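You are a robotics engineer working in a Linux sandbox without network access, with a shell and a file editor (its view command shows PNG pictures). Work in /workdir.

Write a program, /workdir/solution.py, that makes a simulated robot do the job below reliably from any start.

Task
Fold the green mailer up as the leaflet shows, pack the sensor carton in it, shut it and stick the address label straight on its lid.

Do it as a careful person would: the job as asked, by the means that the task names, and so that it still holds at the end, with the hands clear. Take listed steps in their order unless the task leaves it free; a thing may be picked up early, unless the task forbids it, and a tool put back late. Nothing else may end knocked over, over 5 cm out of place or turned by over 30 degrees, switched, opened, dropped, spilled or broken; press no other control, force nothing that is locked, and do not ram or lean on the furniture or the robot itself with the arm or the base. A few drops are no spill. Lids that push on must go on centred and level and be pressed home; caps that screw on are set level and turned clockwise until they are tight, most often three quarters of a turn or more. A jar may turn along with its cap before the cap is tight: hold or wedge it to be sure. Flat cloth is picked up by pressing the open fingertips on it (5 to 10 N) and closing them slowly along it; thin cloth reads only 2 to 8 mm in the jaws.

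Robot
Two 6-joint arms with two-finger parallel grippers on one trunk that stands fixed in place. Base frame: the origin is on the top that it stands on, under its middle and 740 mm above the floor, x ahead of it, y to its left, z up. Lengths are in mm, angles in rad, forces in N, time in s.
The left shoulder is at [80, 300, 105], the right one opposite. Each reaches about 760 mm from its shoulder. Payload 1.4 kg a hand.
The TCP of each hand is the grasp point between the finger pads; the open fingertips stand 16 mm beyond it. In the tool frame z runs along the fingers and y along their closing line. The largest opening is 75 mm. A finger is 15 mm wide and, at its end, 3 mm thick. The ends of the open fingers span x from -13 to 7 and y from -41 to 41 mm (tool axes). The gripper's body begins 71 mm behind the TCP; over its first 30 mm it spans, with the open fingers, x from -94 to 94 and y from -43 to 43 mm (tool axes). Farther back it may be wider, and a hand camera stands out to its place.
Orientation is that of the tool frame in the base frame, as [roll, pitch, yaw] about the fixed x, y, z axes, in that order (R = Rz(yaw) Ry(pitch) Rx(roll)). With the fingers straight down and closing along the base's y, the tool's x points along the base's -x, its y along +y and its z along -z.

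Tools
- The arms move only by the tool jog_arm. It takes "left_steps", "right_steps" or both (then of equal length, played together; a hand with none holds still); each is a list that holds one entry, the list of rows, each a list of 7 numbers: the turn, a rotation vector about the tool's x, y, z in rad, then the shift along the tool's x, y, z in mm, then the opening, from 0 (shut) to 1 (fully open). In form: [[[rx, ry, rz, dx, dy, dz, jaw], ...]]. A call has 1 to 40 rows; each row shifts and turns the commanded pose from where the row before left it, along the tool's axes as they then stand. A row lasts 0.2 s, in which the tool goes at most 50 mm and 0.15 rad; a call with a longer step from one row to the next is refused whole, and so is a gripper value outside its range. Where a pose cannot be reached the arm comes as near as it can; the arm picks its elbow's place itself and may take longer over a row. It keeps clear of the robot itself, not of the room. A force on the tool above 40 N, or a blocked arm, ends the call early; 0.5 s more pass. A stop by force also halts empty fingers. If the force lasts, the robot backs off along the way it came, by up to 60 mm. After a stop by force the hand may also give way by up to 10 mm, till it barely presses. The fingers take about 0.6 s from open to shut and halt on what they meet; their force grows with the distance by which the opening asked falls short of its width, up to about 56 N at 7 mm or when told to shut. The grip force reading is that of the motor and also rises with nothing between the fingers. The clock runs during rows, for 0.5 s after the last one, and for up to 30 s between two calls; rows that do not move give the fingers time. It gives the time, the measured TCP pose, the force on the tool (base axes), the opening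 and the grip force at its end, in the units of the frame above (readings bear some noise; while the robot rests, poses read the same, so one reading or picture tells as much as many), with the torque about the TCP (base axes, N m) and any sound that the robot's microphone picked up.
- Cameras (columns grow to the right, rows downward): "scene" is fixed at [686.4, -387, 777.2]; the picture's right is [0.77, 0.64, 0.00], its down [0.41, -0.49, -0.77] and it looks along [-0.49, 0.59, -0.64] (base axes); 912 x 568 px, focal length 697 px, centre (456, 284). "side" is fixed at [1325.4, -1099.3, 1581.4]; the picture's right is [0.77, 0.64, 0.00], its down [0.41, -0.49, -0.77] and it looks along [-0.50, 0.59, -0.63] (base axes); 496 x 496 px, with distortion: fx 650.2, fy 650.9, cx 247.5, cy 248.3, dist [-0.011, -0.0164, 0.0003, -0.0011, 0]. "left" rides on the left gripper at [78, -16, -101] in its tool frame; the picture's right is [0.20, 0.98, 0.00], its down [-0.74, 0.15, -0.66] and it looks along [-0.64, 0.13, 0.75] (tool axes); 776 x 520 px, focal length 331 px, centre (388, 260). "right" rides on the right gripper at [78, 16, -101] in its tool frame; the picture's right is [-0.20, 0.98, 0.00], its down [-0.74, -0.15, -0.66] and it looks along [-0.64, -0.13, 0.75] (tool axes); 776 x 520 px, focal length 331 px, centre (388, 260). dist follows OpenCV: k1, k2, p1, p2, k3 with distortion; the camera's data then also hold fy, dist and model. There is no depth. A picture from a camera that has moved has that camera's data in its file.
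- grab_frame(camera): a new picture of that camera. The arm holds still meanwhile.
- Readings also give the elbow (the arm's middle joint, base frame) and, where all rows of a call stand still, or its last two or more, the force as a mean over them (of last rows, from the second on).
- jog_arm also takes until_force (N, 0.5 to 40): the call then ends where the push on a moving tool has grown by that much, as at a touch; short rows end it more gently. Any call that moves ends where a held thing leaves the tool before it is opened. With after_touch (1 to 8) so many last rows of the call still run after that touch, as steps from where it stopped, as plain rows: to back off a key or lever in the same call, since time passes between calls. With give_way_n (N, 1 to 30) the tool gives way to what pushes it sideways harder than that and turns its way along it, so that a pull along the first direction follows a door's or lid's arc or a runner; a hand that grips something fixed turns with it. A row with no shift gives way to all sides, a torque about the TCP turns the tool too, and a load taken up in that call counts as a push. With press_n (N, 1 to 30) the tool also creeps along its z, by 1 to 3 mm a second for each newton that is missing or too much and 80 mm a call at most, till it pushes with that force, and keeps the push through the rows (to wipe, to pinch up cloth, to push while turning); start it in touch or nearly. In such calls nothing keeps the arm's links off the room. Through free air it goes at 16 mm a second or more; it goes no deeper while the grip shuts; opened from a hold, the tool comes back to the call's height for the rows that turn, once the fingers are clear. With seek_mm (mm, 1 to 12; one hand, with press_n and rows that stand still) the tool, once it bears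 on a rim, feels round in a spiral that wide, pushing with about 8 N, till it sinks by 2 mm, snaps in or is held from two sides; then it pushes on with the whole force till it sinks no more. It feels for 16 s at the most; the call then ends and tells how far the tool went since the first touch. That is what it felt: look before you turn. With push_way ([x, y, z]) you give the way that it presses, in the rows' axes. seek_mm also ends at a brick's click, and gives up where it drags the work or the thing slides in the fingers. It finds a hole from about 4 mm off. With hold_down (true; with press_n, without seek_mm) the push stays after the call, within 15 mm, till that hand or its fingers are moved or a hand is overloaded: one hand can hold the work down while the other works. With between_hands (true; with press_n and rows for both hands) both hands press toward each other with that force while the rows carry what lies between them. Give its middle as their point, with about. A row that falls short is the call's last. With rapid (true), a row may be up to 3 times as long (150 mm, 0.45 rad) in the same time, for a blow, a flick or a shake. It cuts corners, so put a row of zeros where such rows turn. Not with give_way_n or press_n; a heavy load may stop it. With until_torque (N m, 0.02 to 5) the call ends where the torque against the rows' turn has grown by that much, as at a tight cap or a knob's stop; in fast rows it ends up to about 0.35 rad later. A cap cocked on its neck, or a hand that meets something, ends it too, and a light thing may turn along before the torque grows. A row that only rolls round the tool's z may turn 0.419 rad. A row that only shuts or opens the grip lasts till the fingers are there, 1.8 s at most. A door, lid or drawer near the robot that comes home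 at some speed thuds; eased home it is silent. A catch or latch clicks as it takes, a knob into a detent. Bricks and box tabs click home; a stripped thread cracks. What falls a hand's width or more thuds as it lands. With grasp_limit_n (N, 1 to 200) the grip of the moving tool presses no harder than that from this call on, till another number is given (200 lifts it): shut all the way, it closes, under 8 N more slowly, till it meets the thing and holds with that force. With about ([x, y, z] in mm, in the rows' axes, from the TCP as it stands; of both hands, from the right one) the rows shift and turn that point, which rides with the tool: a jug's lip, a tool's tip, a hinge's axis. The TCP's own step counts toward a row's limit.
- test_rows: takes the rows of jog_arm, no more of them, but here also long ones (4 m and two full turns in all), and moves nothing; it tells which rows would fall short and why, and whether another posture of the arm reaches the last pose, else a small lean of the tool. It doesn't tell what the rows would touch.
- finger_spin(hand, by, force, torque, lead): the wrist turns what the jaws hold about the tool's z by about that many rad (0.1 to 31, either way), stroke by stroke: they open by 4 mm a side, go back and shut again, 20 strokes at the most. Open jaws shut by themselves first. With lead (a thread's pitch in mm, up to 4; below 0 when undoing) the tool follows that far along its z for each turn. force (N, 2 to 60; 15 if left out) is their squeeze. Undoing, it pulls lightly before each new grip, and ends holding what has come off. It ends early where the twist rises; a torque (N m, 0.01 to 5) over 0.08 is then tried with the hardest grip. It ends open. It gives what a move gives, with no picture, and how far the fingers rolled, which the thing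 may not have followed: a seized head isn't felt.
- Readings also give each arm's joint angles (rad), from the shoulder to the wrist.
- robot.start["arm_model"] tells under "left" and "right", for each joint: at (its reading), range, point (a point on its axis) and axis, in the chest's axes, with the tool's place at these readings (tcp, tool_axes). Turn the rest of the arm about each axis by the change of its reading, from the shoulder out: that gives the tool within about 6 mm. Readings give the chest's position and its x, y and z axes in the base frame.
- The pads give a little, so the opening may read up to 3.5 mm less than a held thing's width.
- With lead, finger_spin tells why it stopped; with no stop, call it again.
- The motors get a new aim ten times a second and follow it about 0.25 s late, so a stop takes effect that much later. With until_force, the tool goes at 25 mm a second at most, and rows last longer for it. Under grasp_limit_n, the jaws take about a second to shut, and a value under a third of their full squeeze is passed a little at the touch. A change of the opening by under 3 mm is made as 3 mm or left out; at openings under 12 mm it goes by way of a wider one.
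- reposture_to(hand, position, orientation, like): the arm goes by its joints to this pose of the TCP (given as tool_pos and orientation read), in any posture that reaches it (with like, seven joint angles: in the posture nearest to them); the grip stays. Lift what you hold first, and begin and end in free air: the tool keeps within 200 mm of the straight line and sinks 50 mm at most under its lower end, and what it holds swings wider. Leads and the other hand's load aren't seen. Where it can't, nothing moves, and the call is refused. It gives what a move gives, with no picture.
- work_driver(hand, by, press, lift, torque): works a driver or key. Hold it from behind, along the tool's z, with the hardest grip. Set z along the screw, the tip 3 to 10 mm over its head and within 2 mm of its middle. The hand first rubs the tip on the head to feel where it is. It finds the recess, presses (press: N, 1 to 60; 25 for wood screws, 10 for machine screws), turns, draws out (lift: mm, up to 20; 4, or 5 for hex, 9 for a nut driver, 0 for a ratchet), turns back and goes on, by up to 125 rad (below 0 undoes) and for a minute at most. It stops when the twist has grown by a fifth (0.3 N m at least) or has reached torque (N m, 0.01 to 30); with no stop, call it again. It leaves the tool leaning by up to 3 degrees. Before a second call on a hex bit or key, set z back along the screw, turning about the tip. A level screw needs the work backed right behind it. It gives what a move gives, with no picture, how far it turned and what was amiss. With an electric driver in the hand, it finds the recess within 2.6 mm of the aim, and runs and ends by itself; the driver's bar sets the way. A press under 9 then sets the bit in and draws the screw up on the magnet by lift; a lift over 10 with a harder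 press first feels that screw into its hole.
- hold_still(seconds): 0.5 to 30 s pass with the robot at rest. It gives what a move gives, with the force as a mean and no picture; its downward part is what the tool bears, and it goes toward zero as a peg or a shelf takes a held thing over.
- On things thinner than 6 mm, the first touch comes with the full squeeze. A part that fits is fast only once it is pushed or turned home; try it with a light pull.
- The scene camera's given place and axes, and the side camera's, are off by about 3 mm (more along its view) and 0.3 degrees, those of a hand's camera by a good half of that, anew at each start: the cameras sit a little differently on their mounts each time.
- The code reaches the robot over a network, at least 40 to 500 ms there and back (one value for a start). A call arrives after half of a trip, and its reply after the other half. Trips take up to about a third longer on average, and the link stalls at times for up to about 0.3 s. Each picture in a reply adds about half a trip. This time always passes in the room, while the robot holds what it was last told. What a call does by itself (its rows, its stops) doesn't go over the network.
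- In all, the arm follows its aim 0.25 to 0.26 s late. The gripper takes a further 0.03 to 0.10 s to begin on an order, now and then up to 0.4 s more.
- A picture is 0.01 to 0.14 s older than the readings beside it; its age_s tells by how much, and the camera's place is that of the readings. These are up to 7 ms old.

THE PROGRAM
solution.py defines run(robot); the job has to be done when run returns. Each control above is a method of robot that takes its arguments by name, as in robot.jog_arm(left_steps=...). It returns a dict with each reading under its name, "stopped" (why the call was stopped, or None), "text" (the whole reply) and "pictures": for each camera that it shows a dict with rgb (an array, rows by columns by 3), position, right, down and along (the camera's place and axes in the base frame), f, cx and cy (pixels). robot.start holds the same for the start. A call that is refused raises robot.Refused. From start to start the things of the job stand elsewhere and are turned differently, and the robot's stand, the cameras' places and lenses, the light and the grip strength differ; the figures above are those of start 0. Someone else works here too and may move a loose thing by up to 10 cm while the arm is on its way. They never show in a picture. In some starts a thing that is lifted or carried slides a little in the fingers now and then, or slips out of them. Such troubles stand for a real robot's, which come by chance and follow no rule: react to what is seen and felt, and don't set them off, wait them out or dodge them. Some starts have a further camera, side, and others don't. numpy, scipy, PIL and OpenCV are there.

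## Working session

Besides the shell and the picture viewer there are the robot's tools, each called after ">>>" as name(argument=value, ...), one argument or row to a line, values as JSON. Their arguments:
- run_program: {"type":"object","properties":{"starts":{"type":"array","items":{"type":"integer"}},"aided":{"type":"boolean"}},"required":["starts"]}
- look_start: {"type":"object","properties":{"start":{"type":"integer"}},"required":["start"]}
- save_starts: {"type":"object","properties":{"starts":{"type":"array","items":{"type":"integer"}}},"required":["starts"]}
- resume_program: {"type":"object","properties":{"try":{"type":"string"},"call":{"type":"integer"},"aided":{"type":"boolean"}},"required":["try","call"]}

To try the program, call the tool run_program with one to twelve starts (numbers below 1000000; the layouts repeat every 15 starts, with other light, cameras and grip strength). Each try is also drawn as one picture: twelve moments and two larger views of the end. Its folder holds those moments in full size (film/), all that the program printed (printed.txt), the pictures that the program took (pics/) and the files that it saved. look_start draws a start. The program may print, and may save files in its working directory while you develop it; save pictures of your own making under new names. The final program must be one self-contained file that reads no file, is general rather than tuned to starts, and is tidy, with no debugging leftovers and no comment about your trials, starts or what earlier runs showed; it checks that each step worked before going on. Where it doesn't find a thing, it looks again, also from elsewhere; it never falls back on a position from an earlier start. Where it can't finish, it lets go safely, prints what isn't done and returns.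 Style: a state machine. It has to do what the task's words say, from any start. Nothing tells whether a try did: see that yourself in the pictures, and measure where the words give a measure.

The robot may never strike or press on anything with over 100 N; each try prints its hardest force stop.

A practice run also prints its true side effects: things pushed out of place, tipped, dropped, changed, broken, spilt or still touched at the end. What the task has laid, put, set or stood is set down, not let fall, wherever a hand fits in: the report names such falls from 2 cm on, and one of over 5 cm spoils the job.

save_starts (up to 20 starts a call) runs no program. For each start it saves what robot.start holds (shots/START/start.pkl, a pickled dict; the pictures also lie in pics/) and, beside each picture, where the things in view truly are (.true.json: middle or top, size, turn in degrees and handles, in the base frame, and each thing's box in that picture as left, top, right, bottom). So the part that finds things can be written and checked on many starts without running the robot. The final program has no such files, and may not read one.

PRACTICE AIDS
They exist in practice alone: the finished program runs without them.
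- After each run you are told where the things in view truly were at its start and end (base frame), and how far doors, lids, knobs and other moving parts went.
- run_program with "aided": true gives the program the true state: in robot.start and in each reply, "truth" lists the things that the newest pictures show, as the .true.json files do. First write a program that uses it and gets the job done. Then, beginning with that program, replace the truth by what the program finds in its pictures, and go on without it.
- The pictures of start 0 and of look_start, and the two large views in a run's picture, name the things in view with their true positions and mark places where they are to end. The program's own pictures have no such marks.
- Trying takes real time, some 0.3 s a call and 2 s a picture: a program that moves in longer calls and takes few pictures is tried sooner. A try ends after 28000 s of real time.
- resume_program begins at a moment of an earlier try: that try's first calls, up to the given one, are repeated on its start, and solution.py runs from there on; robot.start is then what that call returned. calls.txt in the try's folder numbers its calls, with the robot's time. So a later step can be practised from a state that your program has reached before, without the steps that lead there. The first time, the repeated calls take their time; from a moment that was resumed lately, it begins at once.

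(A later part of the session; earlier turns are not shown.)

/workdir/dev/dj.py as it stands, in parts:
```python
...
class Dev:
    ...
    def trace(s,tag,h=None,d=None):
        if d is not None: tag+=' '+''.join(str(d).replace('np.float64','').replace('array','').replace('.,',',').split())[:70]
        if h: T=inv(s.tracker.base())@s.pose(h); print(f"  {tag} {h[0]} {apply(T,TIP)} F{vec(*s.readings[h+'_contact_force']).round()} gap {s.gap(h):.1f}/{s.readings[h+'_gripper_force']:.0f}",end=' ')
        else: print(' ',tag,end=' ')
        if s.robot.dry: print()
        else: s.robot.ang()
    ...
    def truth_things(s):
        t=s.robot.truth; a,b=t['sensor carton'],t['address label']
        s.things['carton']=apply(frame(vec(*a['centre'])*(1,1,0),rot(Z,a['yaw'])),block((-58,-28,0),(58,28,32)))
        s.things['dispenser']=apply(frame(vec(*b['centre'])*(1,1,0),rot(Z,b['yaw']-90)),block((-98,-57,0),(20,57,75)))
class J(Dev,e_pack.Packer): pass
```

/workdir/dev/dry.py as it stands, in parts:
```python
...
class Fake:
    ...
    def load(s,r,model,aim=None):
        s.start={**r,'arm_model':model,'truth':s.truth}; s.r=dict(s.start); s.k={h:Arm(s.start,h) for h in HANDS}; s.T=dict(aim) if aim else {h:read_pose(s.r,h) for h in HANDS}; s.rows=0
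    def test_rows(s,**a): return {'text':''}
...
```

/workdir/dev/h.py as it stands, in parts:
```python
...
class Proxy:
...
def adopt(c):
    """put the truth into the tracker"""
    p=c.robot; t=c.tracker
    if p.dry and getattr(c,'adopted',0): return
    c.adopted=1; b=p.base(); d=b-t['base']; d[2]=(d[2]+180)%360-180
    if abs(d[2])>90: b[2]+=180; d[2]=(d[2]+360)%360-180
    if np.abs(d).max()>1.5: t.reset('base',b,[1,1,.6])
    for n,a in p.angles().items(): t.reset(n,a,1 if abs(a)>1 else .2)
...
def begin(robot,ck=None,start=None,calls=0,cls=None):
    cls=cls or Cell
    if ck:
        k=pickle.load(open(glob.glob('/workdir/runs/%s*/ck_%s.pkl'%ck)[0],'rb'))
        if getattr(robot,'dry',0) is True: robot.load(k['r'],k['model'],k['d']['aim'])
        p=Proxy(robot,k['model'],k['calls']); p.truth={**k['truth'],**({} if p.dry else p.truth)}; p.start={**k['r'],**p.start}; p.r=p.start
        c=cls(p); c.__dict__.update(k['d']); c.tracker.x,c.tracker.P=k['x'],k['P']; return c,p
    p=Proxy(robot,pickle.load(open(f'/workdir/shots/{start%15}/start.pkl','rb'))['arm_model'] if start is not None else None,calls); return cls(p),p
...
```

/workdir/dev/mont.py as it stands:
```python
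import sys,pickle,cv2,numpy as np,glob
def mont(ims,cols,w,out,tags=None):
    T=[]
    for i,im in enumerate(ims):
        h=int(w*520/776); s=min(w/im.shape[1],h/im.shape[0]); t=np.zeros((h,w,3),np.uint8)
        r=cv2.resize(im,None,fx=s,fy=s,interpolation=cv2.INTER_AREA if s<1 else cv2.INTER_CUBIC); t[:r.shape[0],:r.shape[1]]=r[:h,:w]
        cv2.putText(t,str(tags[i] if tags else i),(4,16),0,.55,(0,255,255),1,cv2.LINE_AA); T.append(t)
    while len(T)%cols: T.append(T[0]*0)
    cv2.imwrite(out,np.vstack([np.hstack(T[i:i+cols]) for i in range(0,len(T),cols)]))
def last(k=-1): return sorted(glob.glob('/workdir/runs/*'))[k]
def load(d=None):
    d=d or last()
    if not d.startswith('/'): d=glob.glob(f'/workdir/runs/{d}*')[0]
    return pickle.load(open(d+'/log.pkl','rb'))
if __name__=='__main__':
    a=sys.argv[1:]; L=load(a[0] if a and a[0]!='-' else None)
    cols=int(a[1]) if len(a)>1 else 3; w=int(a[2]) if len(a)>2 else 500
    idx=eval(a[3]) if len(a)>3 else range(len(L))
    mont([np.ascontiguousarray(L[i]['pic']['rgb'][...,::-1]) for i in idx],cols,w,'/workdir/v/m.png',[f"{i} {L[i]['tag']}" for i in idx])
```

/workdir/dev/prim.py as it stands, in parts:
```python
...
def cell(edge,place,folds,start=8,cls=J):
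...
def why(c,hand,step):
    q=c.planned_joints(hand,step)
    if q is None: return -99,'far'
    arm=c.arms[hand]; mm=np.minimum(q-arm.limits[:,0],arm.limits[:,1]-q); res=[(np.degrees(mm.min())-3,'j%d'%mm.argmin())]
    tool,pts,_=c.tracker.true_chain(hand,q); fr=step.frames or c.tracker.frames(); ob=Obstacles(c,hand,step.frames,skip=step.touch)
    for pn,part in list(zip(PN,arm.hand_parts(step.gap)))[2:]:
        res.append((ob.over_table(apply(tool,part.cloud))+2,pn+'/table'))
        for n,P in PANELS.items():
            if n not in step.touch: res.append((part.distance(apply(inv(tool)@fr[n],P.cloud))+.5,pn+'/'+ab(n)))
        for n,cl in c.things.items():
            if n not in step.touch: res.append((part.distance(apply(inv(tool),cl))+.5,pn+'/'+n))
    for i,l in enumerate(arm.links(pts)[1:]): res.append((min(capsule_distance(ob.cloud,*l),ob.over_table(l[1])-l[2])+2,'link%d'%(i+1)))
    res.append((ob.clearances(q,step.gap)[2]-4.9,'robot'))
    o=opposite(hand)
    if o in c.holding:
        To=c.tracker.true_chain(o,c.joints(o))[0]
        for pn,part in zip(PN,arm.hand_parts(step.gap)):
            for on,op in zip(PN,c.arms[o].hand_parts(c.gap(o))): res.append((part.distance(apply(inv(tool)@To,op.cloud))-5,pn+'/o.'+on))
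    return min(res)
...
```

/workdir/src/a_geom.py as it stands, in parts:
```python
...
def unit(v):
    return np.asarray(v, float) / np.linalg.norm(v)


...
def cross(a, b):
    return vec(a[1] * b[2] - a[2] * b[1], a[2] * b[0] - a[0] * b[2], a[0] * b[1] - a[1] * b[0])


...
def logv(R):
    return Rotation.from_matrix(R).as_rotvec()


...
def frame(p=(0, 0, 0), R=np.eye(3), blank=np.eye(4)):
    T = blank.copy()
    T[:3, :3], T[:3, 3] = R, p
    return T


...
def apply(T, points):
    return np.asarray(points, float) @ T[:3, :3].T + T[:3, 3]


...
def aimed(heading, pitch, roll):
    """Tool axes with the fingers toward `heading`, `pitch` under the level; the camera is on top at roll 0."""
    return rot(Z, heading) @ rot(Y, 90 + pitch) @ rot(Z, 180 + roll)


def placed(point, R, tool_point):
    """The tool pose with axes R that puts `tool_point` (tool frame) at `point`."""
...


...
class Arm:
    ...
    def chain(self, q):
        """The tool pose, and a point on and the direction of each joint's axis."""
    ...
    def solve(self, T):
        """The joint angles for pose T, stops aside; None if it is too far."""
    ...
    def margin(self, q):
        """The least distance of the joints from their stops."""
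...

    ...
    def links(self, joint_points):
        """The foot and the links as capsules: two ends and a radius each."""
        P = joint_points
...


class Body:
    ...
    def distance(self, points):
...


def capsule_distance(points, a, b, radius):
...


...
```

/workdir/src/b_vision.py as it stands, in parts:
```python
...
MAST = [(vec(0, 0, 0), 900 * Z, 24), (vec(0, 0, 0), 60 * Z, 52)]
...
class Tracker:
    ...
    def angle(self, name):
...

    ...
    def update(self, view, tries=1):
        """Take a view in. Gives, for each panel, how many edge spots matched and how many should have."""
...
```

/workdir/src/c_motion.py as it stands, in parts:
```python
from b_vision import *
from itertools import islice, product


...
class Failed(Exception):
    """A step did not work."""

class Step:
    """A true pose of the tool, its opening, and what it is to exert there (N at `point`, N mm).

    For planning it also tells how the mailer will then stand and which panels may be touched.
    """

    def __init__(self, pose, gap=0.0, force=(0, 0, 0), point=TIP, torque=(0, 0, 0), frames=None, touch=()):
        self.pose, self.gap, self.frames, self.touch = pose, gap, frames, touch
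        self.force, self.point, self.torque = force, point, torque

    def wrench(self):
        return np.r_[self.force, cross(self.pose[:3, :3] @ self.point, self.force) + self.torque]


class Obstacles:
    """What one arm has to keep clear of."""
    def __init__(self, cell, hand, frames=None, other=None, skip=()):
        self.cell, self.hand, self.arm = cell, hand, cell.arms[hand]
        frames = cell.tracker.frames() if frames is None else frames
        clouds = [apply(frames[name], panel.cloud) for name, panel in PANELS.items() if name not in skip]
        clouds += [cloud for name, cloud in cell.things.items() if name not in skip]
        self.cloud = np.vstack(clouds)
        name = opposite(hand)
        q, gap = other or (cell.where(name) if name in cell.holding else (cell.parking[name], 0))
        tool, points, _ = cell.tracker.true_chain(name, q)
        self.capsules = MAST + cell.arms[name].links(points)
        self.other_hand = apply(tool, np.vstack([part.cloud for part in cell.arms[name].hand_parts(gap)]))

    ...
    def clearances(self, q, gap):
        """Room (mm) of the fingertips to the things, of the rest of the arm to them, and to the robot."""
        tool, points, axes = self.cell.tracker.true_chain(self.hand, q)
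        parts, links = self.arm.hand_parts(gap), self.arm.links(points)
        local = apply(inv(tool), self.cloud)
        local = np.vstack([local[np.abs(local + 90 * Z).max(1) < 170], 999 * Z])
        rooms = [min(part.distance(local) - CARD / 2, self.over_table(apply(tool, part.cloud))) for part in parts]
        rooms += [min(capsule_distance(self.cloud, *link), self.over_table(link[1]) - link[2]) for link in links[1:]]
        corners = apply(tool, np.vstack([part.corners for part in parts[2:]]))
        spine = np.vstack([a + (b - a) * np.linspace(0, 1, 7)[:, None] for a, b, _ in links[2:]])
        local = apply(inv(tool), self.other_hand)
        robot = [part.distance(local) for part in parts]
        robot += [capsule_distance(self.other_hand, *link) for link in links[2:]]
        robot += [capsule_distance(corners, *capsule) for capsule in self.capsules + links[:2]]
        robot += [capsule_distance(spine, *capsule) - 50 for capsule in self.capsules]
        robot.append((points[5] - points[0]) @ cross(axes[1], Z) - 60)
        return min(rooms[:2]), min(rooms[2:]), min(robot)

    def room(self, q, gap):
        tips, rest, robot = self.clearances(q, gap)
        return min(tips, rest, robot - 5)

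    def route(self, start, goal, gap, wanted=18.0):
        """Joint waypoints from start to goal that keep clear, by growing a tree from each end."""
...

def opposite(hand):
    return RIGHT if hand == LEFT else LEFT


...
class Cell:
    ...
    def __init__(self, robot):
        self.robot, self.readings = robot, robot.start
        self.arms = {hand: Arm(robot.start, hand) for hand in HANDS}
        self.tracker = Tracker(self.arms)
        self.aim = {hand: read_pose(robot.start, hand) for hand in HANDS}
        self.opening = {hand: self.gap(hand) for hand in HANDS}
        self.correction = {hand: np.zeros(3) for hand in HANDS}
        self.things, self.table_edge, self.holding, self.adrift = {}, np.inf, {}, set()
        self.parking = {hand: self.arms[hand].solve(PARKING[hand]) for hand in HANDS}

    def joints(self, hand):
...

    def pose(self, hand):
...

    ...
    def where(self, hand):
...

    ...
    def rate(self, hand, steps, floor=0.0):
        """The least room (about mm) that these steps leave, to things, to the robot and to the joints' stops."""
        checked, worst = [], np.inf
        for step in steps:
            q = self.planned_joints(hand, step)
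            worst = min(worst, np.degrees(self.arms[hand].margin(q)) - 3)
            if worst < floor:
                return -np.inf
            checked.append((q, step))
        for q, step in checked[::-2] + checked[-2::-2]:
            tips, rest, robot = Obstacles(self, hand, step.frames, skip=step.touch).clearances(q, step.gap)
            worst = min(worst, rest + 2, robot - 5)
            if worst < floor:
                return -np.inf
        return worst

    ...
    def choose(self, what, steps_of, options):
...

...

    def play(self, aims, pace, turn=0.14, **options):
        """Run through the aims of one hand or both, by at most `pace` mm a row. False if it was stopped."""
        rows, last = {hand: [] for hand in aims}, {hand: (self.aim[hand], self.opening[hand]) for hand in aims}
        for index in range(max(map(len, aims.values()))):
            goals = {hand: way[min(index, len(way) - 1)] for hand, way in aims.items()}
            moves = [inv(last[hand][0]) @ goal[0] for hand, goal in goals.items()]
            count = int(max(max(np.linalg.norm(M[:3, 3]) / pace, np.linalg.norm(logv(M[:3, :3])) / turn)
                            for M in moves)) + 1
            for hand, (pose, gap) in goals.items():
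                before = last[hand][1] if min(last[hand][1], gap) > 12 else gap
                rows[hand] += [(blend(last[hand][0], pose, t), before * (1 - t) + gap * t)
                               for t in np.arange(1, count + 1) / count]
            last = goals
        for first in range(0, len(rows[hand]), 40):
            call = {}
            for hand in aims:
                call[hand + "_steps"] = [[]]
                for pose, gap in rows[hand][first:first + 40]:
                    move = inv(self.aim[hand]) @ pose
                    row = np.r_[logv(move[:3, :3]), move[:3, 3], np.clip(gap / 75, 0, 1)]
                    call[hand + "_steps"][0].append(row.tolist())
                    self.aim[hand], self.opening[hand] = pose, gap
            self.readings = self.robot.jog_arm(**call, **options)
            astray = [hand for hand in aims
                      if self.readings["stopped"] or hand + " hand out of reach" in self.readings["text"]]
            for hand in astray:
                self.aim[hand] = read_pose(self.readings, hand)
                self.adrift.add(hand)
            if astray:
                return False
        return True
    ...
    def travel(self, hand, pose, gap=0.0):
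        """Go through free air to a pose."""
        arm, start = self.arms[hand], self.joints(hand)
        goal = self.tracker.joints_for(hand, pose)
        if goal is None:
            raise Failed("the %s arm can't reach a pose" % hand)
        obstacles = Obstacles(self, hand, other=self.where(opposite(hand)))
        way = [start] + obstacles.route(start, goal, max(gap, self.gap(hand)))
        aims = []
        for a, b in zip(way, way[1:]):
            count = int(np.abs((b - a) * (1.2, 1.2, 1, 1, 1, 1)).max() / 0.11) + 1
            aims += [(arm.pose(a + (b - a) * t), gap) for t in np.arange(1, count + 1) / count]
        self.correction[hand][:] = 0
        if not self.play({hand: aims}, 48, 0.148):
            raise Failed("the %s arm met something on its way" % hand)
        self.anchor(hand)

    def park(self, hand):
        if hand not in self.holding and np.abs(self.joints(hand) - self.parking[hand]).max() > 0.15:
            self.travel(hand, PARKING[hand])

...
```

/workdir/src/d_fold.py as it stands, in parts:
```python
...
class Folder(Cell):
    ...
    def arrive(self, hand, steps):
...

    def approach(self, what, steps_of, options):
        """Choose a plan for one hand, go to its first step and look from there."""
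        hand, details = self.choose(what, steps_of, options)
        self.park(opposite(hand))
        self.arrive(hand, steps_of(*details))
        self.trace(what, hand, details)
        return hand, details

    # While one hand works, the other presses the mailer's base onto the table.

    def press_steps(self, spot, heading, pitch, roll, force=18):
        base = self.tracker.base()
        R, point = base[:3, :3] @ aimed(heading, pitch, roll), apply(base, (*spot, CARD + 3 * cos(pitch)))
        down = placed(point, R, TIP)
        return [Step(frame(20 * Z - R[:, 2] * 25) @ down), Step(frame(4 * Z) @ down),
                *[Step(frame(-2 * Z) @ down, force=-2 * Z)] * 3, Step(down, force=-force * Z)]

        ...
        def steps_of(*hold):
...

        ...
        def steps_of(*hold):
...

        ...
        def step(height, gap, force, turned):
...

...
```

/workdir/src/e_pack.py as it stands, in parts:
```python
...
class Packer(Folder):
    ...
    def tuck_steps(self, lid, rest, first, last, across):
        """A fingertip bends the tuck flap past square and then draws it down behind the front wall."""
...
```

```bash
cd /workdir/dev; cat > exp.py <<'E'
from dj import *
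from d_fold import *
def run(robot):
    p=Proxy(robot); c=J(p); c.truth_things(); c.table_edge=394; adopt(c); c.park(RIGHT)
    rng=np.random.default_rng(1); out=[]
    def rows(A,poses,gap):
        R=[]
        for T in poses:
            M=inv(A)@T; R.append([*logv(M[:3,:3]),*M[:3,3],gap/75]); A=T
        return [np.array(R).tolist()]
    def way(h,T,n=8):
        a,b=c.arms[h].solve(c.aim[h]),c.arms[h].solve(T); return [c.arms[h].pose(a+(b-a)*t) for t in np.linspace(0,1,n+1)[1:]]
    def rand(s): return placed(vec(330,-s*40,0)+rng.uniform((-70,-60,70),(70,60,170)),aimed(s*rng.uniform(-20,100),rng.uniform(10,85),180+rng.uniform(-110,110)),TIP)
    for k in range(2 if p.dry else 16):
        while True:
            L=rand(-1); q=c.arms[LEFT].solve(L)
            if c.arms[LEFT].margin(q)>.15 and Obstacles(c,LEFT).room(q,50)>25: break
        gl=0 if k%3 else 50; c.travel(LEFT,L,gl); qL=c.arms[LEFT].solve(c.aim[LEFT]); ob=Obstacles(c,RIGHT,other=(qL,gl))
        def clear(R):
            qR=c.arms[RIGHT].solve(R)
            return None if c.arms[RIGHT].margin(qR)<.1 else ob.clearances(qR,0)[2]
        n=0
        for _ in range(600):
            P=rand(1); d=unit(vec(rng.normal()*.3,1,rng.normal()*.2)); at=lambda t:frame(-d*t)@P
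            ts=np.arange(300,-200,-20); cl=[]
            for t in ts:
                cl.append(clear(at(t)))
                if len(cl)>6 and cl[-7] is not None and cl[-7]<80: break
            i=next((k for k,x in enumerate(cl) if x is not None and x<80),None)
            if not i or any(x is None for x in cl[i-1:i+6]) or len(cl)<i+6: continue
            W=way(RIGHT,at(ts[i-1]))+[at(ts[i-1]-3.7*j) for j in range(1,33)]; gap=0 if n%3 else 50
            r=p.robot.test_rows(right_steps=rows(c.aim[RIGHT],W,gap)); out.append((c.aim[LEFT],c.joints(LEFT),gl,W,gap,r['text'])); n+=1
            if len(out)<3: print(r['text'][:500])
            if n==16: break
    pickle.dump((out,{k:v for k,v in p.start.items() if k!='pictures'}),open('meet.pkl' if not p.dry else '/tmp/meet.pkl','wb'))
E
python3 dry.py s1 2>&1 | tail -3 | cut -c1-200
```

```text
dry ok, robot s 9.600000000000001 cpu 2.8
```

>>> run_program(
  starts=[1],
  aided=true,
)

```text
start 1: the program ran to its end; ended at 188 s after 273 calls; force stops 0; side effects: none; picture: runs/039_start1/film.png
truly, at the start (base frame, mm): green mailer middle [199.0, 242.0, 2.0], turned 103.0 degrees; sensor carton middle [136.0, -116.0, 16.0], turned 91.0 degrees; green mailer inside top [195.0, 241.0, 3.0], turned 103.0 degrees; address label middle [124.0, 554.0, 75.0], turned 91.0 degrees; green mailer front wall middle [282.0, 262.0, 2.0], turned to 0.0 degrees (shut 90.0, open 0.0); green mailer right front ear middle [256.0, 368.0, 2.0], turned to -0.0 degrees (shut 90.0, open 0.0); green mailer left front ear middle [307.0, 154.0, 2.0], turned to -0.0 degrees (shut 90.0, open 0.0); green mailer right outer wall middle [172.0, 356.0, 2.0], turned to -0.0 degrees (shut 90.0, open 0.0); green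 mailer left outer wall middle [226.0, 127.0, 2.0], turned to -0.0 degrees (shut 90.0, open 0.0); green mailer right wall top middle [164.0, 388.0, 2.0], turned to 0.0 degrees (shut 90.0, open 0.0); green mailer left wall top middle [234.0, 96.0, 2.0], turned to 0.0 degrees (shut 90.0, open 0.0); green mailer right inner wall middle [157.0, 418.0, 2.0], turned to 0.0 degrees (shut 90.0, open 0.0); green mailer left inner wall middle [241.0, 65.0, 2.0], turned to 0.0 degrees (shut 90.0, open 0.0); green mailer back wall middle [116.0, 222.0, 2.0], turned to -0.0 degrees (shut 90.0, open 0.0); green mailer right back ear middle [92.0, 329.0, 2.0], turned to 0.0 degrees (shut 90.0, open 0.0); green mailer left back ear middle [143.0, 115.0, 2.0], turned to 0.0 degrees (shut 90.0, open 0.0)
truly, at the end (base frame, mm): green mailer middle [199.0, 242.0, 2.0], turned 103.0 degrees; sensor carton middle [136.0, -116.0, 16.0], turned 91.0 degrees; green mailer inside top [195.0, 241.0, 3.0], turned 103.0 degrees; address label middle [124.0, 554.0, 75.0], turned 91.0 degrees; green mailer left inner wall middle [241.0, 65.0, 2.0], turned to 0.0 degrees (shut 90.0, open 0.0); green mailer left wall top middle [234.0, 96.0, 2.0], turned to 0.0 degrees (shut 90.0, open 0.0); green mailer left front ear middle [307.0, 154.0, 2.0], turned to -0.0 degrees (shut 90.0, open 0.0); green mailer left outer wall middle [226.0, 127.0, 2.0], turned to -0.0 degrees (shut 90.0, open 0.0); green mailer left back ear middle [143.0, 115.0, 2.0], turned to 0.0 degrees (shut 90.0, open 0.0); green mailer front wall middle [282.0, 262.0, 2.0], turned to 0.0 degrees (shut 90.0, open 0.0); green mailer back wall middle [116.0, 222.0, 2.0], turned to -0.0 degrees (shut 90.0, open 0.0); green mailer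 left lid wing middle [56.0, 107.0, 2.0], turned to 0.0 degrees (shut 90.0, open 0.0); green mailer lid middle [34.0, 203.0, 2.0], turned to -0.0 degrees (shut 90.0, open 0.0); green mailer right front ear middle [256.0, 368.0, 2.0], turned to -0.0 degrees (shut 90.0, open 0.0); green mailer right outer wall middle [172.0, 356.0, 2.0], turned to -0.0 degrees (shut 90.0, open 0.0); green mailer right back ear middle [92.0, 329.0, 2.0], turned to 0.0 degrees (shut 90.0, open 0.0)
truly, parts that move: green mailer front wall turns from 90 (shut) to 0 (open) degrees: 0 at the start, 0 to 0 on the way, 0 at the end; green mailer right front ear turns from 90 (shut) to 0 (open) degrees: -0 at the start, -0 to -0 on the way, -0 at the end; green mailer left front ear turns from 90 (shut) to 0 (open) degrees: -0 at the start, -0 to -0 on the way, -0 at the end; green mailer right outer wall turns from 90 (shut) to 0 (open) degrees: -0 at the start, -0 to -0 on the way, -0 at the end; green mailer left outer wall turns from 90 (shut) to 0 (open) degrees: -0 at the start, -0 to -0 on the way, -0 at the end; green mailer right wall top turns from 90 (shut) to 0 (open) degrees: 0 at the start, 0 to 0 on the way, 0 at the end; green mailer left wall top turns from 90 (shut) to 0 (open) degrees: 0 at the start, 0 to 0 on the way, 0 at the end; green mailer right inner wall turns from 90 (shut) to 0 (open) degrees: 0 at the start, 0 to 0 on the way, 0 at the end
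every row is in reach
every row is in reach
```

```bash
cd /workdir/dev; python3 - <<'E'
from h import *
import collections,re
out,st=pickle.load(open(glob.glob('/workdir/runs/039*/meet.pkl')[0],'rb'))
print(collections.Counter(re.sub(r'[\d.]+','N',o[-1])[:90] for o in out).most_common(8))
print([o[-1][:500] for o in out if 'meet' in o[-1]][:2])
E
```

```text
[('every row is in reach', 238), ('right hand would fall short: row N, N, N, N, N, N, N, N (row N: the arm would meet the oth', 3), ('right hand would fall short: row N, N, N (row N: the arm would meet the other arm; short b', 2), ('right hand would fall short: row N, N, N, N, N, N, N (row N: the arm would meet the other ', 2), ('right hand would fall short: row N, N, N, N (row N: the arm would meet the other arm; shor', 2), ('right hand would fall short: row N, N, N, N, N (row N: the arm would meet the other arm; s', 2), ('right hand would fall short: row N, N, N, N, N, N, N, N, N, N (row N: the arm would meet t', 2), ('right hand would fall short: row N, N, N, N, N, N, N, N, N (row N: the arm would meet the ', 1)]
['right hand would fall short: row 38, 39, 40 (row 38: the arm would meet the other arm; short by 4.0 mm and 0.0 rad; no clear posture reaches the last pose from here; it does with the tool turned by [0.192, 0.175, 0.017] rad about the base axes)', 'right hand would fall short: row 32, 33, 34, 35, 36, 37, 38, 39, 40 (row 32: the arm would meet the other arm; short by 4.0 mm and 0.0 rad; no clear posture reaches the last pose from here; it does with the tool turned by [0.192, 0.157, 0.07] rad about the base axes)']
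```

```bash
cd /workdir/dev; cat > t30.py <<'E'
from dj import *
import re,prim
out,st=pickle.load(open(glob.glob('/workdir/runs/039*/meet.pkl')[0],'rb'))
c=prim.cell(394,(0,900,0),{},1)
A={h:Arm(st,h) for h in HANDS}
def pts(h,T):
    tool,P,ax=A[h].chain(A[h].solve(T)); w=apply(tool,A[h].wrist)
    return np.array([P[2],P[3],w,apply(tool,(A[h].wrist[0],0,-82)),apply(tool,(0,0,0))])
def seg(a,b,c_,d):
    t=np.linspace(0,1,25)[:,None]; return capsule_distance(a+(b-a)*t,c_,d,0)
print(A[LEFT].wrist)
rows=[]
for L,qL,gl,W,gap,text in out:
    m=re.search(r'row (\d+): the arm would meet',text); k=int(m.group(1))-2 if m else 39
    a,b=pts(LEFT,L),pts(RIGHT,W[k]); D=np.array([[seg(a[i],a[i+1],b[j],b[j+1]) for j in range(4)] for i in range(4)])
    mine=Obstacles(c,RIGHT,other=(A[LEFT].solve(L),gl)).clearances(A[RIGHT].solve(W[k]),gap)[2]
    rows.append((bool(m),mine,D,a,b,L,W[k]))
    if m: print(gl,gap,'%4.0f'%mine,D.round().astype(int).tolist())
ok=[r for r in rows if not r[0]]
print('ok min',np.min([r[2] for r in ok],0).round()); print(np.sort([r[1] for r in ok])[:30])
pickle.dump(rows,open('/tmp/rows.pkl','wb'))
E
python3 t30.py
```

```text
[ -44.1    0.  -166.3]
0 0   -3 [[162, 158, 162, 203], [162, 150, 147, 158], [182, 150, 143, 131], [236, 180, 144, 131]]
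0 0    9 [[143, 134, 137, 183], [143, 127, 126, 139], [170, 129, 126, 127], [229, 167, 129, 128]]
0 50    7 [[162, 145, 145, 171], [162, 139, 127, 129], [190, 143, 127, 127], [257, 194, 141, 130]]
50 50   15 [[251, 244, 189, 188], [248, 222, 149, 134], [250, 222, 148, 107], [292, 245, 162, 107]]
50 0   22 [[181, 167, 167, 188], [181, 149, 135, 137], [192, 149, 135, 137], [259, 204, 161, 158]]
50 0   12 [[171, 171, 202, 271], [147, 144, 152, 210], [146, 127, 127, 152], [163, 127, 127, 151]]
0 0   12 [[162, 127, 127, 177], [162, 127, 127, 164], [200, 146, 146, 160], [257, 188, 167, 161]]
0 0    7 [[217, 195, 183, 176], [217, 194, 160, 122], [246, 202, 158, 105], [290, 233, 168, 108]]
0 0   27 [[194, 191, 196, 259], [152, 140, 141, 208], [152, 123, 123, 163], [172, 124, 124, 162]]
0 0   43 [[257, 245, 244, 247], [257, 243, 230, 204], [277, 247, 225, 178], [317, 269, 228, 178]]
0 50    2 [[212, 196, 193, 198], [212, 192, 169, 146], [235, 195, 167, 129], [279, 226, 176, 130]]
0 0   43 [[210, 185, 185, 224], [208, 164, 164, 185], [213, 164, 164, 185], [275, 214, 201, 192]]
0 0    0 [[218, 196, 195, 210], [218, 184, 168, 155], [230, 184, 167, 136], [284, 226, 181, 136]]
0 0    9 [[209, 202, 203, 254], [170, 146, 146, 192], [170, 131, 129, 141], [189, 132, 129, 140]]
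0 0   44 [[283, 279, 280, 277], [275, 254, 241, 215], [275, 254, 223, 168], [303, 263, 223, 166]]
0 0   26 [[201, 198, 202, 252], [185, 159, 159, 192], [185, 158, 158, 163], [222, 171, 161, 158]]
50 50   21 [[272, 272, 296, 357], [220, 220, 232, 287], [172, 162, 163, 206], [152, 106, 106, 134]]
0 0   36 [[230, 263, 268, 255], [230, 257, 237, 203], [242, 236, 195, 145], [260, 236, 195, 145]]
ok min [[117. 105. 108. 138.]
 [117. 105. 106. 102.]
 [150. 111. 105.  83.]
 [153.  97.  76.  15.]]
[-24.5 -17.4 -16.5 -15.8 -14.7 -14.6 -14.1 -13.6 -13.1 -12.3 -11.7 -11.6 -11.1 -10.8 -10.6 -10.4  -9.7  -9.6  -9.6  -9.2  -9.   -8.8  -8.7  -8.3  -8.2  -7.9  -7.8  -7.4  -7.2  -7.2]
```

```bash
cd /workdir/dev; sed -i 's/-3.7\*j/-5.5*j/; s/default_rng(1)/default_rng(2)/; s/else 16):/else 24):/; s/<80/<55/g; s/n==16/n==20/' exp.py; sed -i 's/if len(out)<3: print(r\[.text.\]\[:500\])/pass/' exp.py; python3 dry.py s1 2>&1 | tail -1
```

```text
dry ok, robot s 9.600000000000001 cpu 2.7
```

>>> run_program(
  starts=[1],
  aided=true,
)

```text
start 1: the program ran to its end; ended at 316 s after 505 calls; force stops 0; side effects: none; picture: runs/040_start1/film.png
truly, at the start (base frame, mm): green mailer middle [199.0, 242.0, 2.0], turned 103.0 degrees; sensor carton middle [136.0, -116.0, 16.0], turned 91.0 degrees; green mailer inside top [195.0, 241.0, 3.0], turned 103.0 degrees; address label middle [124.0, 554.0, 75.0], turned 91.0 degrees; green mailer front wall middle [282.0, 262.0, 2.0], turned to 0.0 degrees (shut 90.0, open 0.0); green mailer right front ear middle [256.0, 368.0, 2.0], turned to -0.0 degrees (shut 90.0, open 0.0); green mailer left front ear middle [307.0, 154.0, 2.0], turned to -0.0 degrees (shut 90.0, open 0.0); green mailer right outer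 wall middle [172.0, 356.0, 2.0], turned to -0.0 degrees (shut 90.0, open 0.0); green mailer left outer wall middle [226.0, 127.0, 2.0], turned to -0.0 degrees (shut 90.0, open 0.0); green mailer right wall top middle [164.0, 388.0, 2.0], turned to 0.0 degrees (shut 90.0, open 0.0); green mailer left wall top middle [234.0, 96.0, 2.0], turned to 0.0 degrees (shut 90.0, open 0.0); green mailer right inner wall middle [157.0, 418.0, 2.0], turned to 0.0 degrees (shut 90.0, open 0.0); green mailer left inner wall middle [241.0, 65.0, 2.0], turned to 0.0 degrees (shut 90.0, open 0.0); green mailer back wall middle [116.0, 222.0, 2.0], turned to -0.0 degrees (shut 90.0, open 0.0); green mailer right back ear middle [92.0, 329.0, 2.0], turned to 0.0 degrees (shut 90.0, open 0.0); green mailer left back ear middle [143.0, 115.0, 2.0], turned to 0.0 degrees (shut 90.0, open 0.0)
truly, at the end (base frame, mm): green mailer middle [199.0, 242.0, 2.0], turned 103.0 degrees; sensor carton middle [136.0, -116.0, 16.0], turned 91.0 degrees; green mailer inside top [195.0, 241.0, 3.0], turned 103.0 degrees; address label middle [124.0, 554.0, 75.0], turned 91.0 degrees; green mailer left inner wall middle [241.0, 65.0, 2.0], turned to 0.0 degrees (shut 90.0, open 0.0); green mailer left wall top middle [234.0, 96.0, 2.0], turned to 0.0 degrees (shut 90.0, open 0.0); green mailer left front ear middle [307.0, 154.0, 2.0], turned to -0.0 degrees (shut 90.0, open 0.0); green mailer left outer wall middle [226.0, 127.0, 2.0], turned to -0.0 degrees (shut 90.0, open 0.0); green mailer left back ear middle [143.0, 115.0, 2.0], turned to 0.0 degrees (shut 90.0, open 0.0); green mailer front wall middle [282.0, 262.0, 2.0], turned to 0.0 degrees (shut 90.0, open 0.0); green mailer left lid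 wing middle [56.0, 107.0, 2.0], turned to 0.0 degrees (shut 90.0, open 0.0); green mailer back wall middle [116.0, 222.0, 2.0], turned to -0.0 degrees (shut 90.0, open 0.0); green mailer lid middle [34.0, 203.0, 2.0], turned to -0.0 degrees (shut 90.0, open 0.0); green mailer right front ear middle [256.0, 368.0, 2.0], turned to -0.0 degrees (shut 90.0, open 0.0); green mailer right outer wall middle [172.0, 356.0, 2.0], turned to -0.0 degrees (shut 90.0, open 0.0); green mailer right back ear middle [92.0, 329.0, 2.0], turned to 0.0 degrees (shut 90.0, open 0.0)
truly, parts that move: green mailer front wall turns from 90 (shut) to 0 (open) degrees: 0 at the start, 0 to 0 on the way, 0 at the end; green mailer right front ear turns from 90 (shut) to 0 (open) degrees: -0 at the start, -0 to -0 on the way, -0 at the end; green mailer left front ear turns from 90 (shut) to 0 (open) degrees: -0 at the start, -0 to -0 on the way, -0 at the end; green mailer right outer wall turns from 90 (shut) to 0 (open) degrees: -0 at the start, -0 to -0 on the way, -0 at the end; green mailer left outer wall turns from 90 (shut) to 0 (open) degrees: -0 at the start, -0 to -0 on the way, -0 at the end; green mailer right wall top turns from 90 (shut) to 0 (open) degrees: 0 at the start, 0 to 0 on the way, 0 at the end; green mailer left wall top turns from 90 (shut) to 0 (open) degrees: 0 at the start, 0 to 0 on the way, 0 at the end; green mailer right inner wall turns from 90 (shut) to 0 (open) degrees: 0 at the start, 0 to 0 on the way, 0 at the end
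```

```bash
cd /workdir/dev; cat > t31.py <<'E'
from dj import *
import re
from scipy.optimize import least_squares
S=[]
for run in ('039','040'):
    out,st=pickle.load(open(glob.glob('/workdir/runs/%s*/meet.pkl'%run)[0],'rb')); A={h:Arm(st,h) for h in HANDS}
    def fr(h,T):
        tool,P,ax=A[h].chain(A[h].solve(T)); return tool,P[2],P[3],apply(tool,A[h].wrist)
    for L,qL,gl,W,gap,text in out:
        m=re.search(r'row (\d+): the arm would meet',text); k=int(m.group(1))-1 if m else 40
        if m and k<10: continue
        if not m and 'every' not in text: continue
        a=fr(LEFT,L)
        if m: S.append((0,a,fr(RIGHT,W[k-1]),gl,gap))
        for j in range(k-1-(4 if m else 0),8,-7): S.append((1,a,fr(RIGHT,W[j]),gl,gap))
kind=np.array([s[0] for s in S]); print(len(S),(kind==0).sum())
G=[[np.array([s[1+h][i] for s in S]) for i in range(4)] for h in (0,1)]
pickle.dump((kind,G),open('/tmp/meet.pkl','wb'))
def balls(p,h):
    T,e,k,w=G[h]; B=p[3:].reshape(-1,4); c=B[:,:3]*(1,-1 if h==0 else 1,1)
    C=np.einsum('nij,kj->nki',T[:,:3,:3],c)+T[:,None,:3,3]
    C=np.concatenate([C,np.stack([e*.5+k*.5,e*.25+k*.75,k,(k+w)/2],1)],1)
    return C,np.r_[B[:,3],p[0],p[0],p[1],p[2]]
def clear(p,arg=False):
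    (a,ra),(b,rb)=balls(p,0),balls(p,1); D=np.linalg.norm(a[:,:,None]-b[:,None],axis=3)-ra[:,None]-rb
    D=D.reshape(len(D),-1); return (D.min(1),D.argmin(1)) if arg else D.min(1)
p0=np.r_[50,55,55, -44,0,-166,55, -44,0,-125,50, -44,0,-85,45, -80,0,-65,30, -10,0,-65,30, 86,18,-111,40, 30,0,-115,30, -44,45,-66,25,-44,-45,-66,25,-15,0,-15,10].astype(float)
def res(p):
    d=clear(p); return np.r_[np.where(kind==0,d,np.minimum(d,0)),(p-p0)*.06]
for s in range(3):
    r=least_squares(res,p0+np.random.default_rng(s).normal(size=len(p0))*6*(s>0),loss='soft_l1',f_scale=3,max_nfev=40); p=r.x; d,i=clear(p,True); n=len(p[3:])//4+4
    print(round(r.cost),p[:3].round(),p[3:].reshape(-1,4).round().astype(int).tolist()); print(' hits',np.percentile(d[kind==0],[0,5,25,50,75,95,100]),'ok',np.sort(d[kind==1])[:6],np.bincount(np.r_[i[kind==0]//n,i[kind==0]%n],minlength=n))
E
time python3 t31.py
```

```text
Traceback (most recent call last):
  File "/workdir/dev/t31.py", line 15, in <module>
    for j in range(k-1-(4 if m else 0),8,-7): S.append((1,a,fr(RIGHT,W[j]),gl,gap))
                                                            ~~^^^^^^^^^^^^
  File "/workdir/dev/t31.py", line 8, in fr
    tool,P,ax=A[h].chain(A[h].solve(T)); return tool,P[2],P[3],apply(tool,A[h].wrist)
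              ~~~~~~~~~~^^^^^^^^^^^^^^^
  File "/workdir/src/a_geom.py", line 126, in chain
    for p, a, d in zip(self.points, self.axes, q - self.home):
                                               ~~^~~~~~~~~~~
TypeError: unsupported operand type(s) for -: 'NoneType' and 'float'

real	0m1.212s
user	0m1.209s
sys	0m0.084s
```

```bash
cd /workdir/dev; sed -i 's/        if m and k<10: continue/        if m and k<10 or any(A[RIGHT].solve(T) is None for T in W[:k]): continue/' t31.py; time python3 t31.py
```

```text
3478 186
4452 [57. 65. 69.] [[-52, 2, -169, 66], [-44, 26, -154, 15], [55, 21, -162, -222], [-89, 59, -21, -27], [61, 12, -66, 8], [123, 22, -53, -3], [11, 19, -170, 23], [-24, 108, -70, -36], [-64, -14, -63, 9], [-5, 1, 77, 7]]
 hits [-30.  -11.   -3.5   1.7   8.4  28.2  49. ] ok [-28.6 -17.4 -17.3 -16.1 -14.1 -12. ] [202   0   0  12  13  25  27  15  17   9   2   4   8  38]
4631 [53. 71. 66.] [[-61, 16, -166, 54], [-56, 32, -141, 9], [-18, -12, -153, -171], [-68, -5, -72, 17], [75, 107, -86, -40], [123, 31, -69, -5], [1, 112, -107, -37], [-38, 55, -19, 2], [-43, -33, -159, 42], [13, -18, 62, 7]]
 hits [-17.5 -11.8  -2.4   1.9   8.6  29.   58.6] ok [-30.3 -24.4 -21.1 -15.3 -14.9 -14.6] [177   0   0  24   9  24  12  20  26   8   2   3  29  38]
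4980 [45. 71. 54.] [[-52, 16, -164, 56], [-67, -32, -155, 40], [-42, -65, -167, -117], [-143, -4, -68, -32], [1, -68, -89, -46], [88, 32, -68, 5], [13, -9, -129, 15], [-38, 124, -48, -30], [-49, -9, -56, 12], [-27, 19, 26, 7]]
 hits [-27.5 -12.   -3.4   2.3  10.8  30.3  93.1] ok [-25.6 -25.1 -16.9 -15.4 -14.8 -12.3] [211  21   0  13   0  41   5  15  19   9   1   1  32   4]
real	2m18.074s
user	2m6.599s
sys	0m20.698s
```

```bash
cd /workdir/dev; cat > t32.py <<'E'
from dj import *
kind,G=pickle.load(open('/tmp/meet.pkl','rb'))
names=[];pts=[]
for x in (-100,-44,10,50,86):
    for y in (-45,0,45):
        for z in (-200,-166,-115,-66,-20,10):
            pts.append((x,y,z)); names.append(str((x,y,z)))
pts=np.array(pts,float); names+=['elbow','f25','f50','f75','knuckle','kw']
def P(h):
    T,e,k,w=G[h]; C=np.einsum('nij,kj->nki',T[:,:3,:3],pts*(1,-1 if h==0 else 1,1))+T[:,None,:3,3]
    return np.concatenate([C,np.stack([e,e*.75+k*.25,e*.5+k*.5,e*.25+k*.75,k,(k+w)/2],1)],1).astype(np.float32)
a,b=P(0),P(1); D=np.linalg.norm(a[:,:,None]-b[:,None],axis=3); D=np.minimum(D,D.transpose(0,2,1))
lo=D[kind==1].min(0); H=D[kind==0]; left=np.ones(len(H),bool)
for it in range(12):
    cover=(H[left]<lo+6).sum(0); i,j=np.unravel_index(cover.argmax(),cover.shape); m=left&(H[:,i,j]<lo[i,j]+6)
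    print(names[i],names[j],round(float(lo[i,j])),m.sum(),np.percentile(H[m,i,j]-lo[i,j],[0,50])); left&=~m
print(left.sum())
E
time python3 t32.py
```

```text
(-44, 0, -166) (-44, 45, -166) 92 37 [-12.9  -1.4]
(-100, 0, -115) (-44, 0, -200) 81 15 [-19.4  -0.7]
(-100, 0, -200) (50, 45, -115) 69 9 [-14.8  -7.2]
(-100, 45, -200) (-44, 0, -166) 77 9 [-12.3  -5.8]
(-44, 45, -166) (-44, 45, -115) 45 8 [-0.7  2.7]
(10, 0, -200) (10, 45, -166) 66 8 [-8.2  2.2]
(-100, 45, -115) kw 66 7 [-11.9  -1.5]
(-44, -45, -200) (-44, 0, -66) 124 7 [-11.3  -2.4]
(-44, -45, -200) (86, 45, -66) 71 6 [-16.9  -2.3]
(-44, 0, -115) f50 146 5 [-14.6  -3.4]
(-100, -45, -200) (-100, 0, -200) 87 4 [-18.2  -5.9]
(-100, -45, -66) (-100, 45, -200) 47 4 [-10.3  -1.5]
67
real	0m2.682s
user	0m1.670s
sys	0m1.157s
```

```bash
cd /workdir; python3 - <<'E'
s=open('src/c_motion.py').read()
s=s.replace('''        self.capsules = MAST + cell.arms[name].links(points)
''','''        self.other_links = cell.arms[name].links(points)
''')
s=s.replace('''        robot = [part.distance(local) for part in parts]
        robot += [capsule_distance(self.other_hand, *link) for link in links[2:]]
        robot += [capsule_distance(corners, *capsule) for capsule in self.capsules + links[:2]]
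        robot += [capsule_distance(spine, *capsule) - 50 for capsule in self.capsules]
        robot.append((points[5] - points[0]) @ cross(axes[1], Z) - 60)
        return min(rooms[:2]), min(rooms[2:]), min(robot)

    def room(self, q, gap):
        tips, rest, robot = self.clearances(q, gap)
        return min(tips, rest, robot - 5)
''','''        other = [part.distance(local) for part in parts]
        other += [capsule_distance(self.other_hand, *link) for link in links[2:]]
        other += [min(capsule_distance(corners, *link), capsule_distance(spine, *link) - 50) for link in self.other_links]
        own = [capsule_distance(corners, *capsule) for capsule in MAST + links[:2]]
        own += [capsule_distance(spine, *capsule) - 50 for capsule in MAST]
        own.append((points[5] - points[0]) @ cross(axes[1], Z) - 60)
        return min(rooms[:2]), min(rooms[2:]), min(min(own) - 5, (min(other) - self.cell.berth) / 2.5)

    def room(self, q, gap):
        return min(self.clearances(q, gap))
''')
s=s.replace("worst = min(worst, rest + 2, robot - 5)","worst = min(worst, rest + 2, robot)")
s=s.replace('''        self.correction = {hand''','''        self.berth = BERTHS[0]
        self.correction = {hand''')
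s=s.replace('''def opposite(hand):''','''BERTHS = (5, 25, 40, 60)  # mm kept from the other arm; the next is tried when the robot wants more


def opposite(hand):''')
s=s.replace('''                call[hand + "_steps"] = [[]]
                for pose, gap in rows[hand][first:first + 40]:
                    move = inv(self.aim[hand]) @ pose
                    row = np.r_[logv(move[:3, :3]), move[:3, 3], np.clip(gap / 75, 0, 1)]
                    call[hand + "_steps"][0].append(row.tolist())
                    self.aim[hand], self.opening[hand] = pose, gap
''','''                part = rows[hand][first:first + 40]
                call.update(self.as_rows(hand, part))
                self.aim[hand], self.opening[hand] = part[-1]
''')
s=s.replace('''    def play(self, aims''','''    def as_rows(self, hand, aims):
        moves = [inv(before) @ pose for (before, _), (pose, _) in zip([(self.aim[hand], 0), *aims], aims)]
        return {hand + "_steps": [[np.r_[logv(move[:3, :3]), move[:3, 3], np.clip(gap / 75, 0, 1)].tolist()
                                   for move, (_, gap) in zip(moves, aims)]]}

    def passes(self, hand, aims):
        """Ask the robot whether it would let the hand go through these aims beside the other arm."""
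        if opposite(hand) not in self.holding and self.parked(opposite(hand)):
            return True
        rows = self.as_rows(hand, aims[::-1 - len(aims) // 40][::-1])
        return "other arm" not in self.robot.test_rows(**rows)["text"]

    def play(self, aims''')
a=s.index('        obstacles = Obstacles(self, hand, other=self.where(opposite(hand)))\n        way'); b=s.index('        self.correction[hand][:] = 0\n        if not self.play')
s=s[:a]+'''        obstacles = Obstacles(self, hand, other=self.where(opposite(hand)))
        for wanted in (18, 28, 40):
            way, aims = [start] + obstacles.route(start, goal, max(gap, self.gap(hand)), wanted), []
            for a, b in zip(way, way[1:]):
                count = int(np.abs((b - a) * (1.2, 1.2, 1, 1, 1, 1)).max() / 0.11) + 1
                aims += [(arm.pose(a + (b - a) * t), gap) for t in np.arange(1, count + 1) / count]
            if self.passes(hand, aims):
                break
        else:
            raise Crowded("the %s arm can't get past the other one" % hand)
'''+s[b:]
s=s.replace('''class Step:''','''class Crowded(Failed):
    """The robot wants more room between its arms."""


class Step:''')
s=s.replace('''    def park(self, hand):
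        if hand not in self.holding and np.abs(self.joints(hand) - self.parking[hand]).max() > 0.15:
''','''    def parked(self, hand):
        return np.abs(self.joints(hand) - self.parking[hand]).max() < 0.15

    def park(self, hand):
        if hand not in self.holding and not self.parked(hand):
''')
open('src/c_motion.py','w').write(s)
s=open('src/d_fold.py').read()
a=s.index('    def approach('); b=s.index('    # While one hand works')
s=s[:a]+'''    def approach(self, what, steps_of, options):
        """Choose a plan for one hand, go to its first step and look from there."""
        try:
            for self.berth in BERTHS:
                hand, details = self.choose(what, steps_of, options)
                self.park(opposite(hand))
                with suppress(Crowded):
                    self.arrive(hand, steps_of(*details))
                    if self.passes(hand, self.aims(hand, steps_of(*details))):
                        self.trace(what, hand, details)
                        return hand, details
            raise Failed("found no room between the arms to " + what)
        finally:
            self.berth = BERTHS[0]

'''+s[b:]
s=s.replace("from itertools import islice, product\n","from contextlib import suppress\nfrom itertools import islice, product\n")
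open('src/d_fold.py','w').write(s)
s=open('dev/prim.py').read()
s=s.replace("ob.clearances(q,step.gap)[2]-4.9","ob.clearances(q,step.gap)[2]+.1").replace("apply(inv(tool)@To,op.cloud))-5,","apply(inv(tool)@To,op.cloud))/2.5-2,")
open('dev/prim.py','w').write(s)
E
cd dev; cat > exp.py <<'E'
from dj import *
from d_fold import *
CK=('037_start1','wings')
def run(robot):
    c,p=begin(robot,ck=CK,cls=J)
    import prim
    start=(c.tracker.angle('lid'),0); out=[]
    for first,last,roll,ac in product(((30, 75), (50, 68), (70, 58),(70,45),(85,45)), ((25, 40), (45, 40), (45, 30),(65,30)),(90, 135, 180, 225),(0,25)):
        st=c.tuck_steps(*start,vec(*first,roll),vec(*last,roll),ac)
        a=c.rate(RIGHT,st[:3],-30); h=c.holding; c.holding={}; b=c.rate(RIGHT,st,-30); c.holding=h
        out.append((min(a,b),a,b,first,last,roll,ac))
    for o in sorted(out)[::-1][:14]: print(np.round(o[1:3]),o[3:])
    print([np.round(o[1:3]) for o in out if o[3:]==((50,68),(25,40),90,0)])
E
python3 dry.py 037
```

```text
[16. 14.] ((85, 45), (25, 40), 135, 25)
[12. 14.] ((70, 45), (25, 40), 135, 25)
[16.  9.] ((85, 45), (45, 40), 135, 25)
[13.  9.] ((70, 45), (45, 40), 135, 25)
[8. 9.] ((70, 58), (45, 40), 135, 25)
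[8. 8.] ((85, 45), (45, 30), 135, 0)
[9. 7.] ((70, 45), (25, 40), 180, 0)
[8. 7.] ((70, 58), (25, 40), 180, 0)
[ 7. 14.] ((70, 58), (25, 40), 135, 25)
[7. 8.] ((85, 45), (45, 40), 135, 0)
[ 7. 13.] ((85, 45), (25, 40), 135, 0)
[15.  7.] ((85, 45), (25, 40), 180, 25)
[14.  7.] ((70, 45), (25, 40), 180, 25)
[13.  7.] ((70, 58), (25, 40), 180, 25)
[array([-4., 14.])]
dry ok, robot s 0.0 cpu 5.2
```

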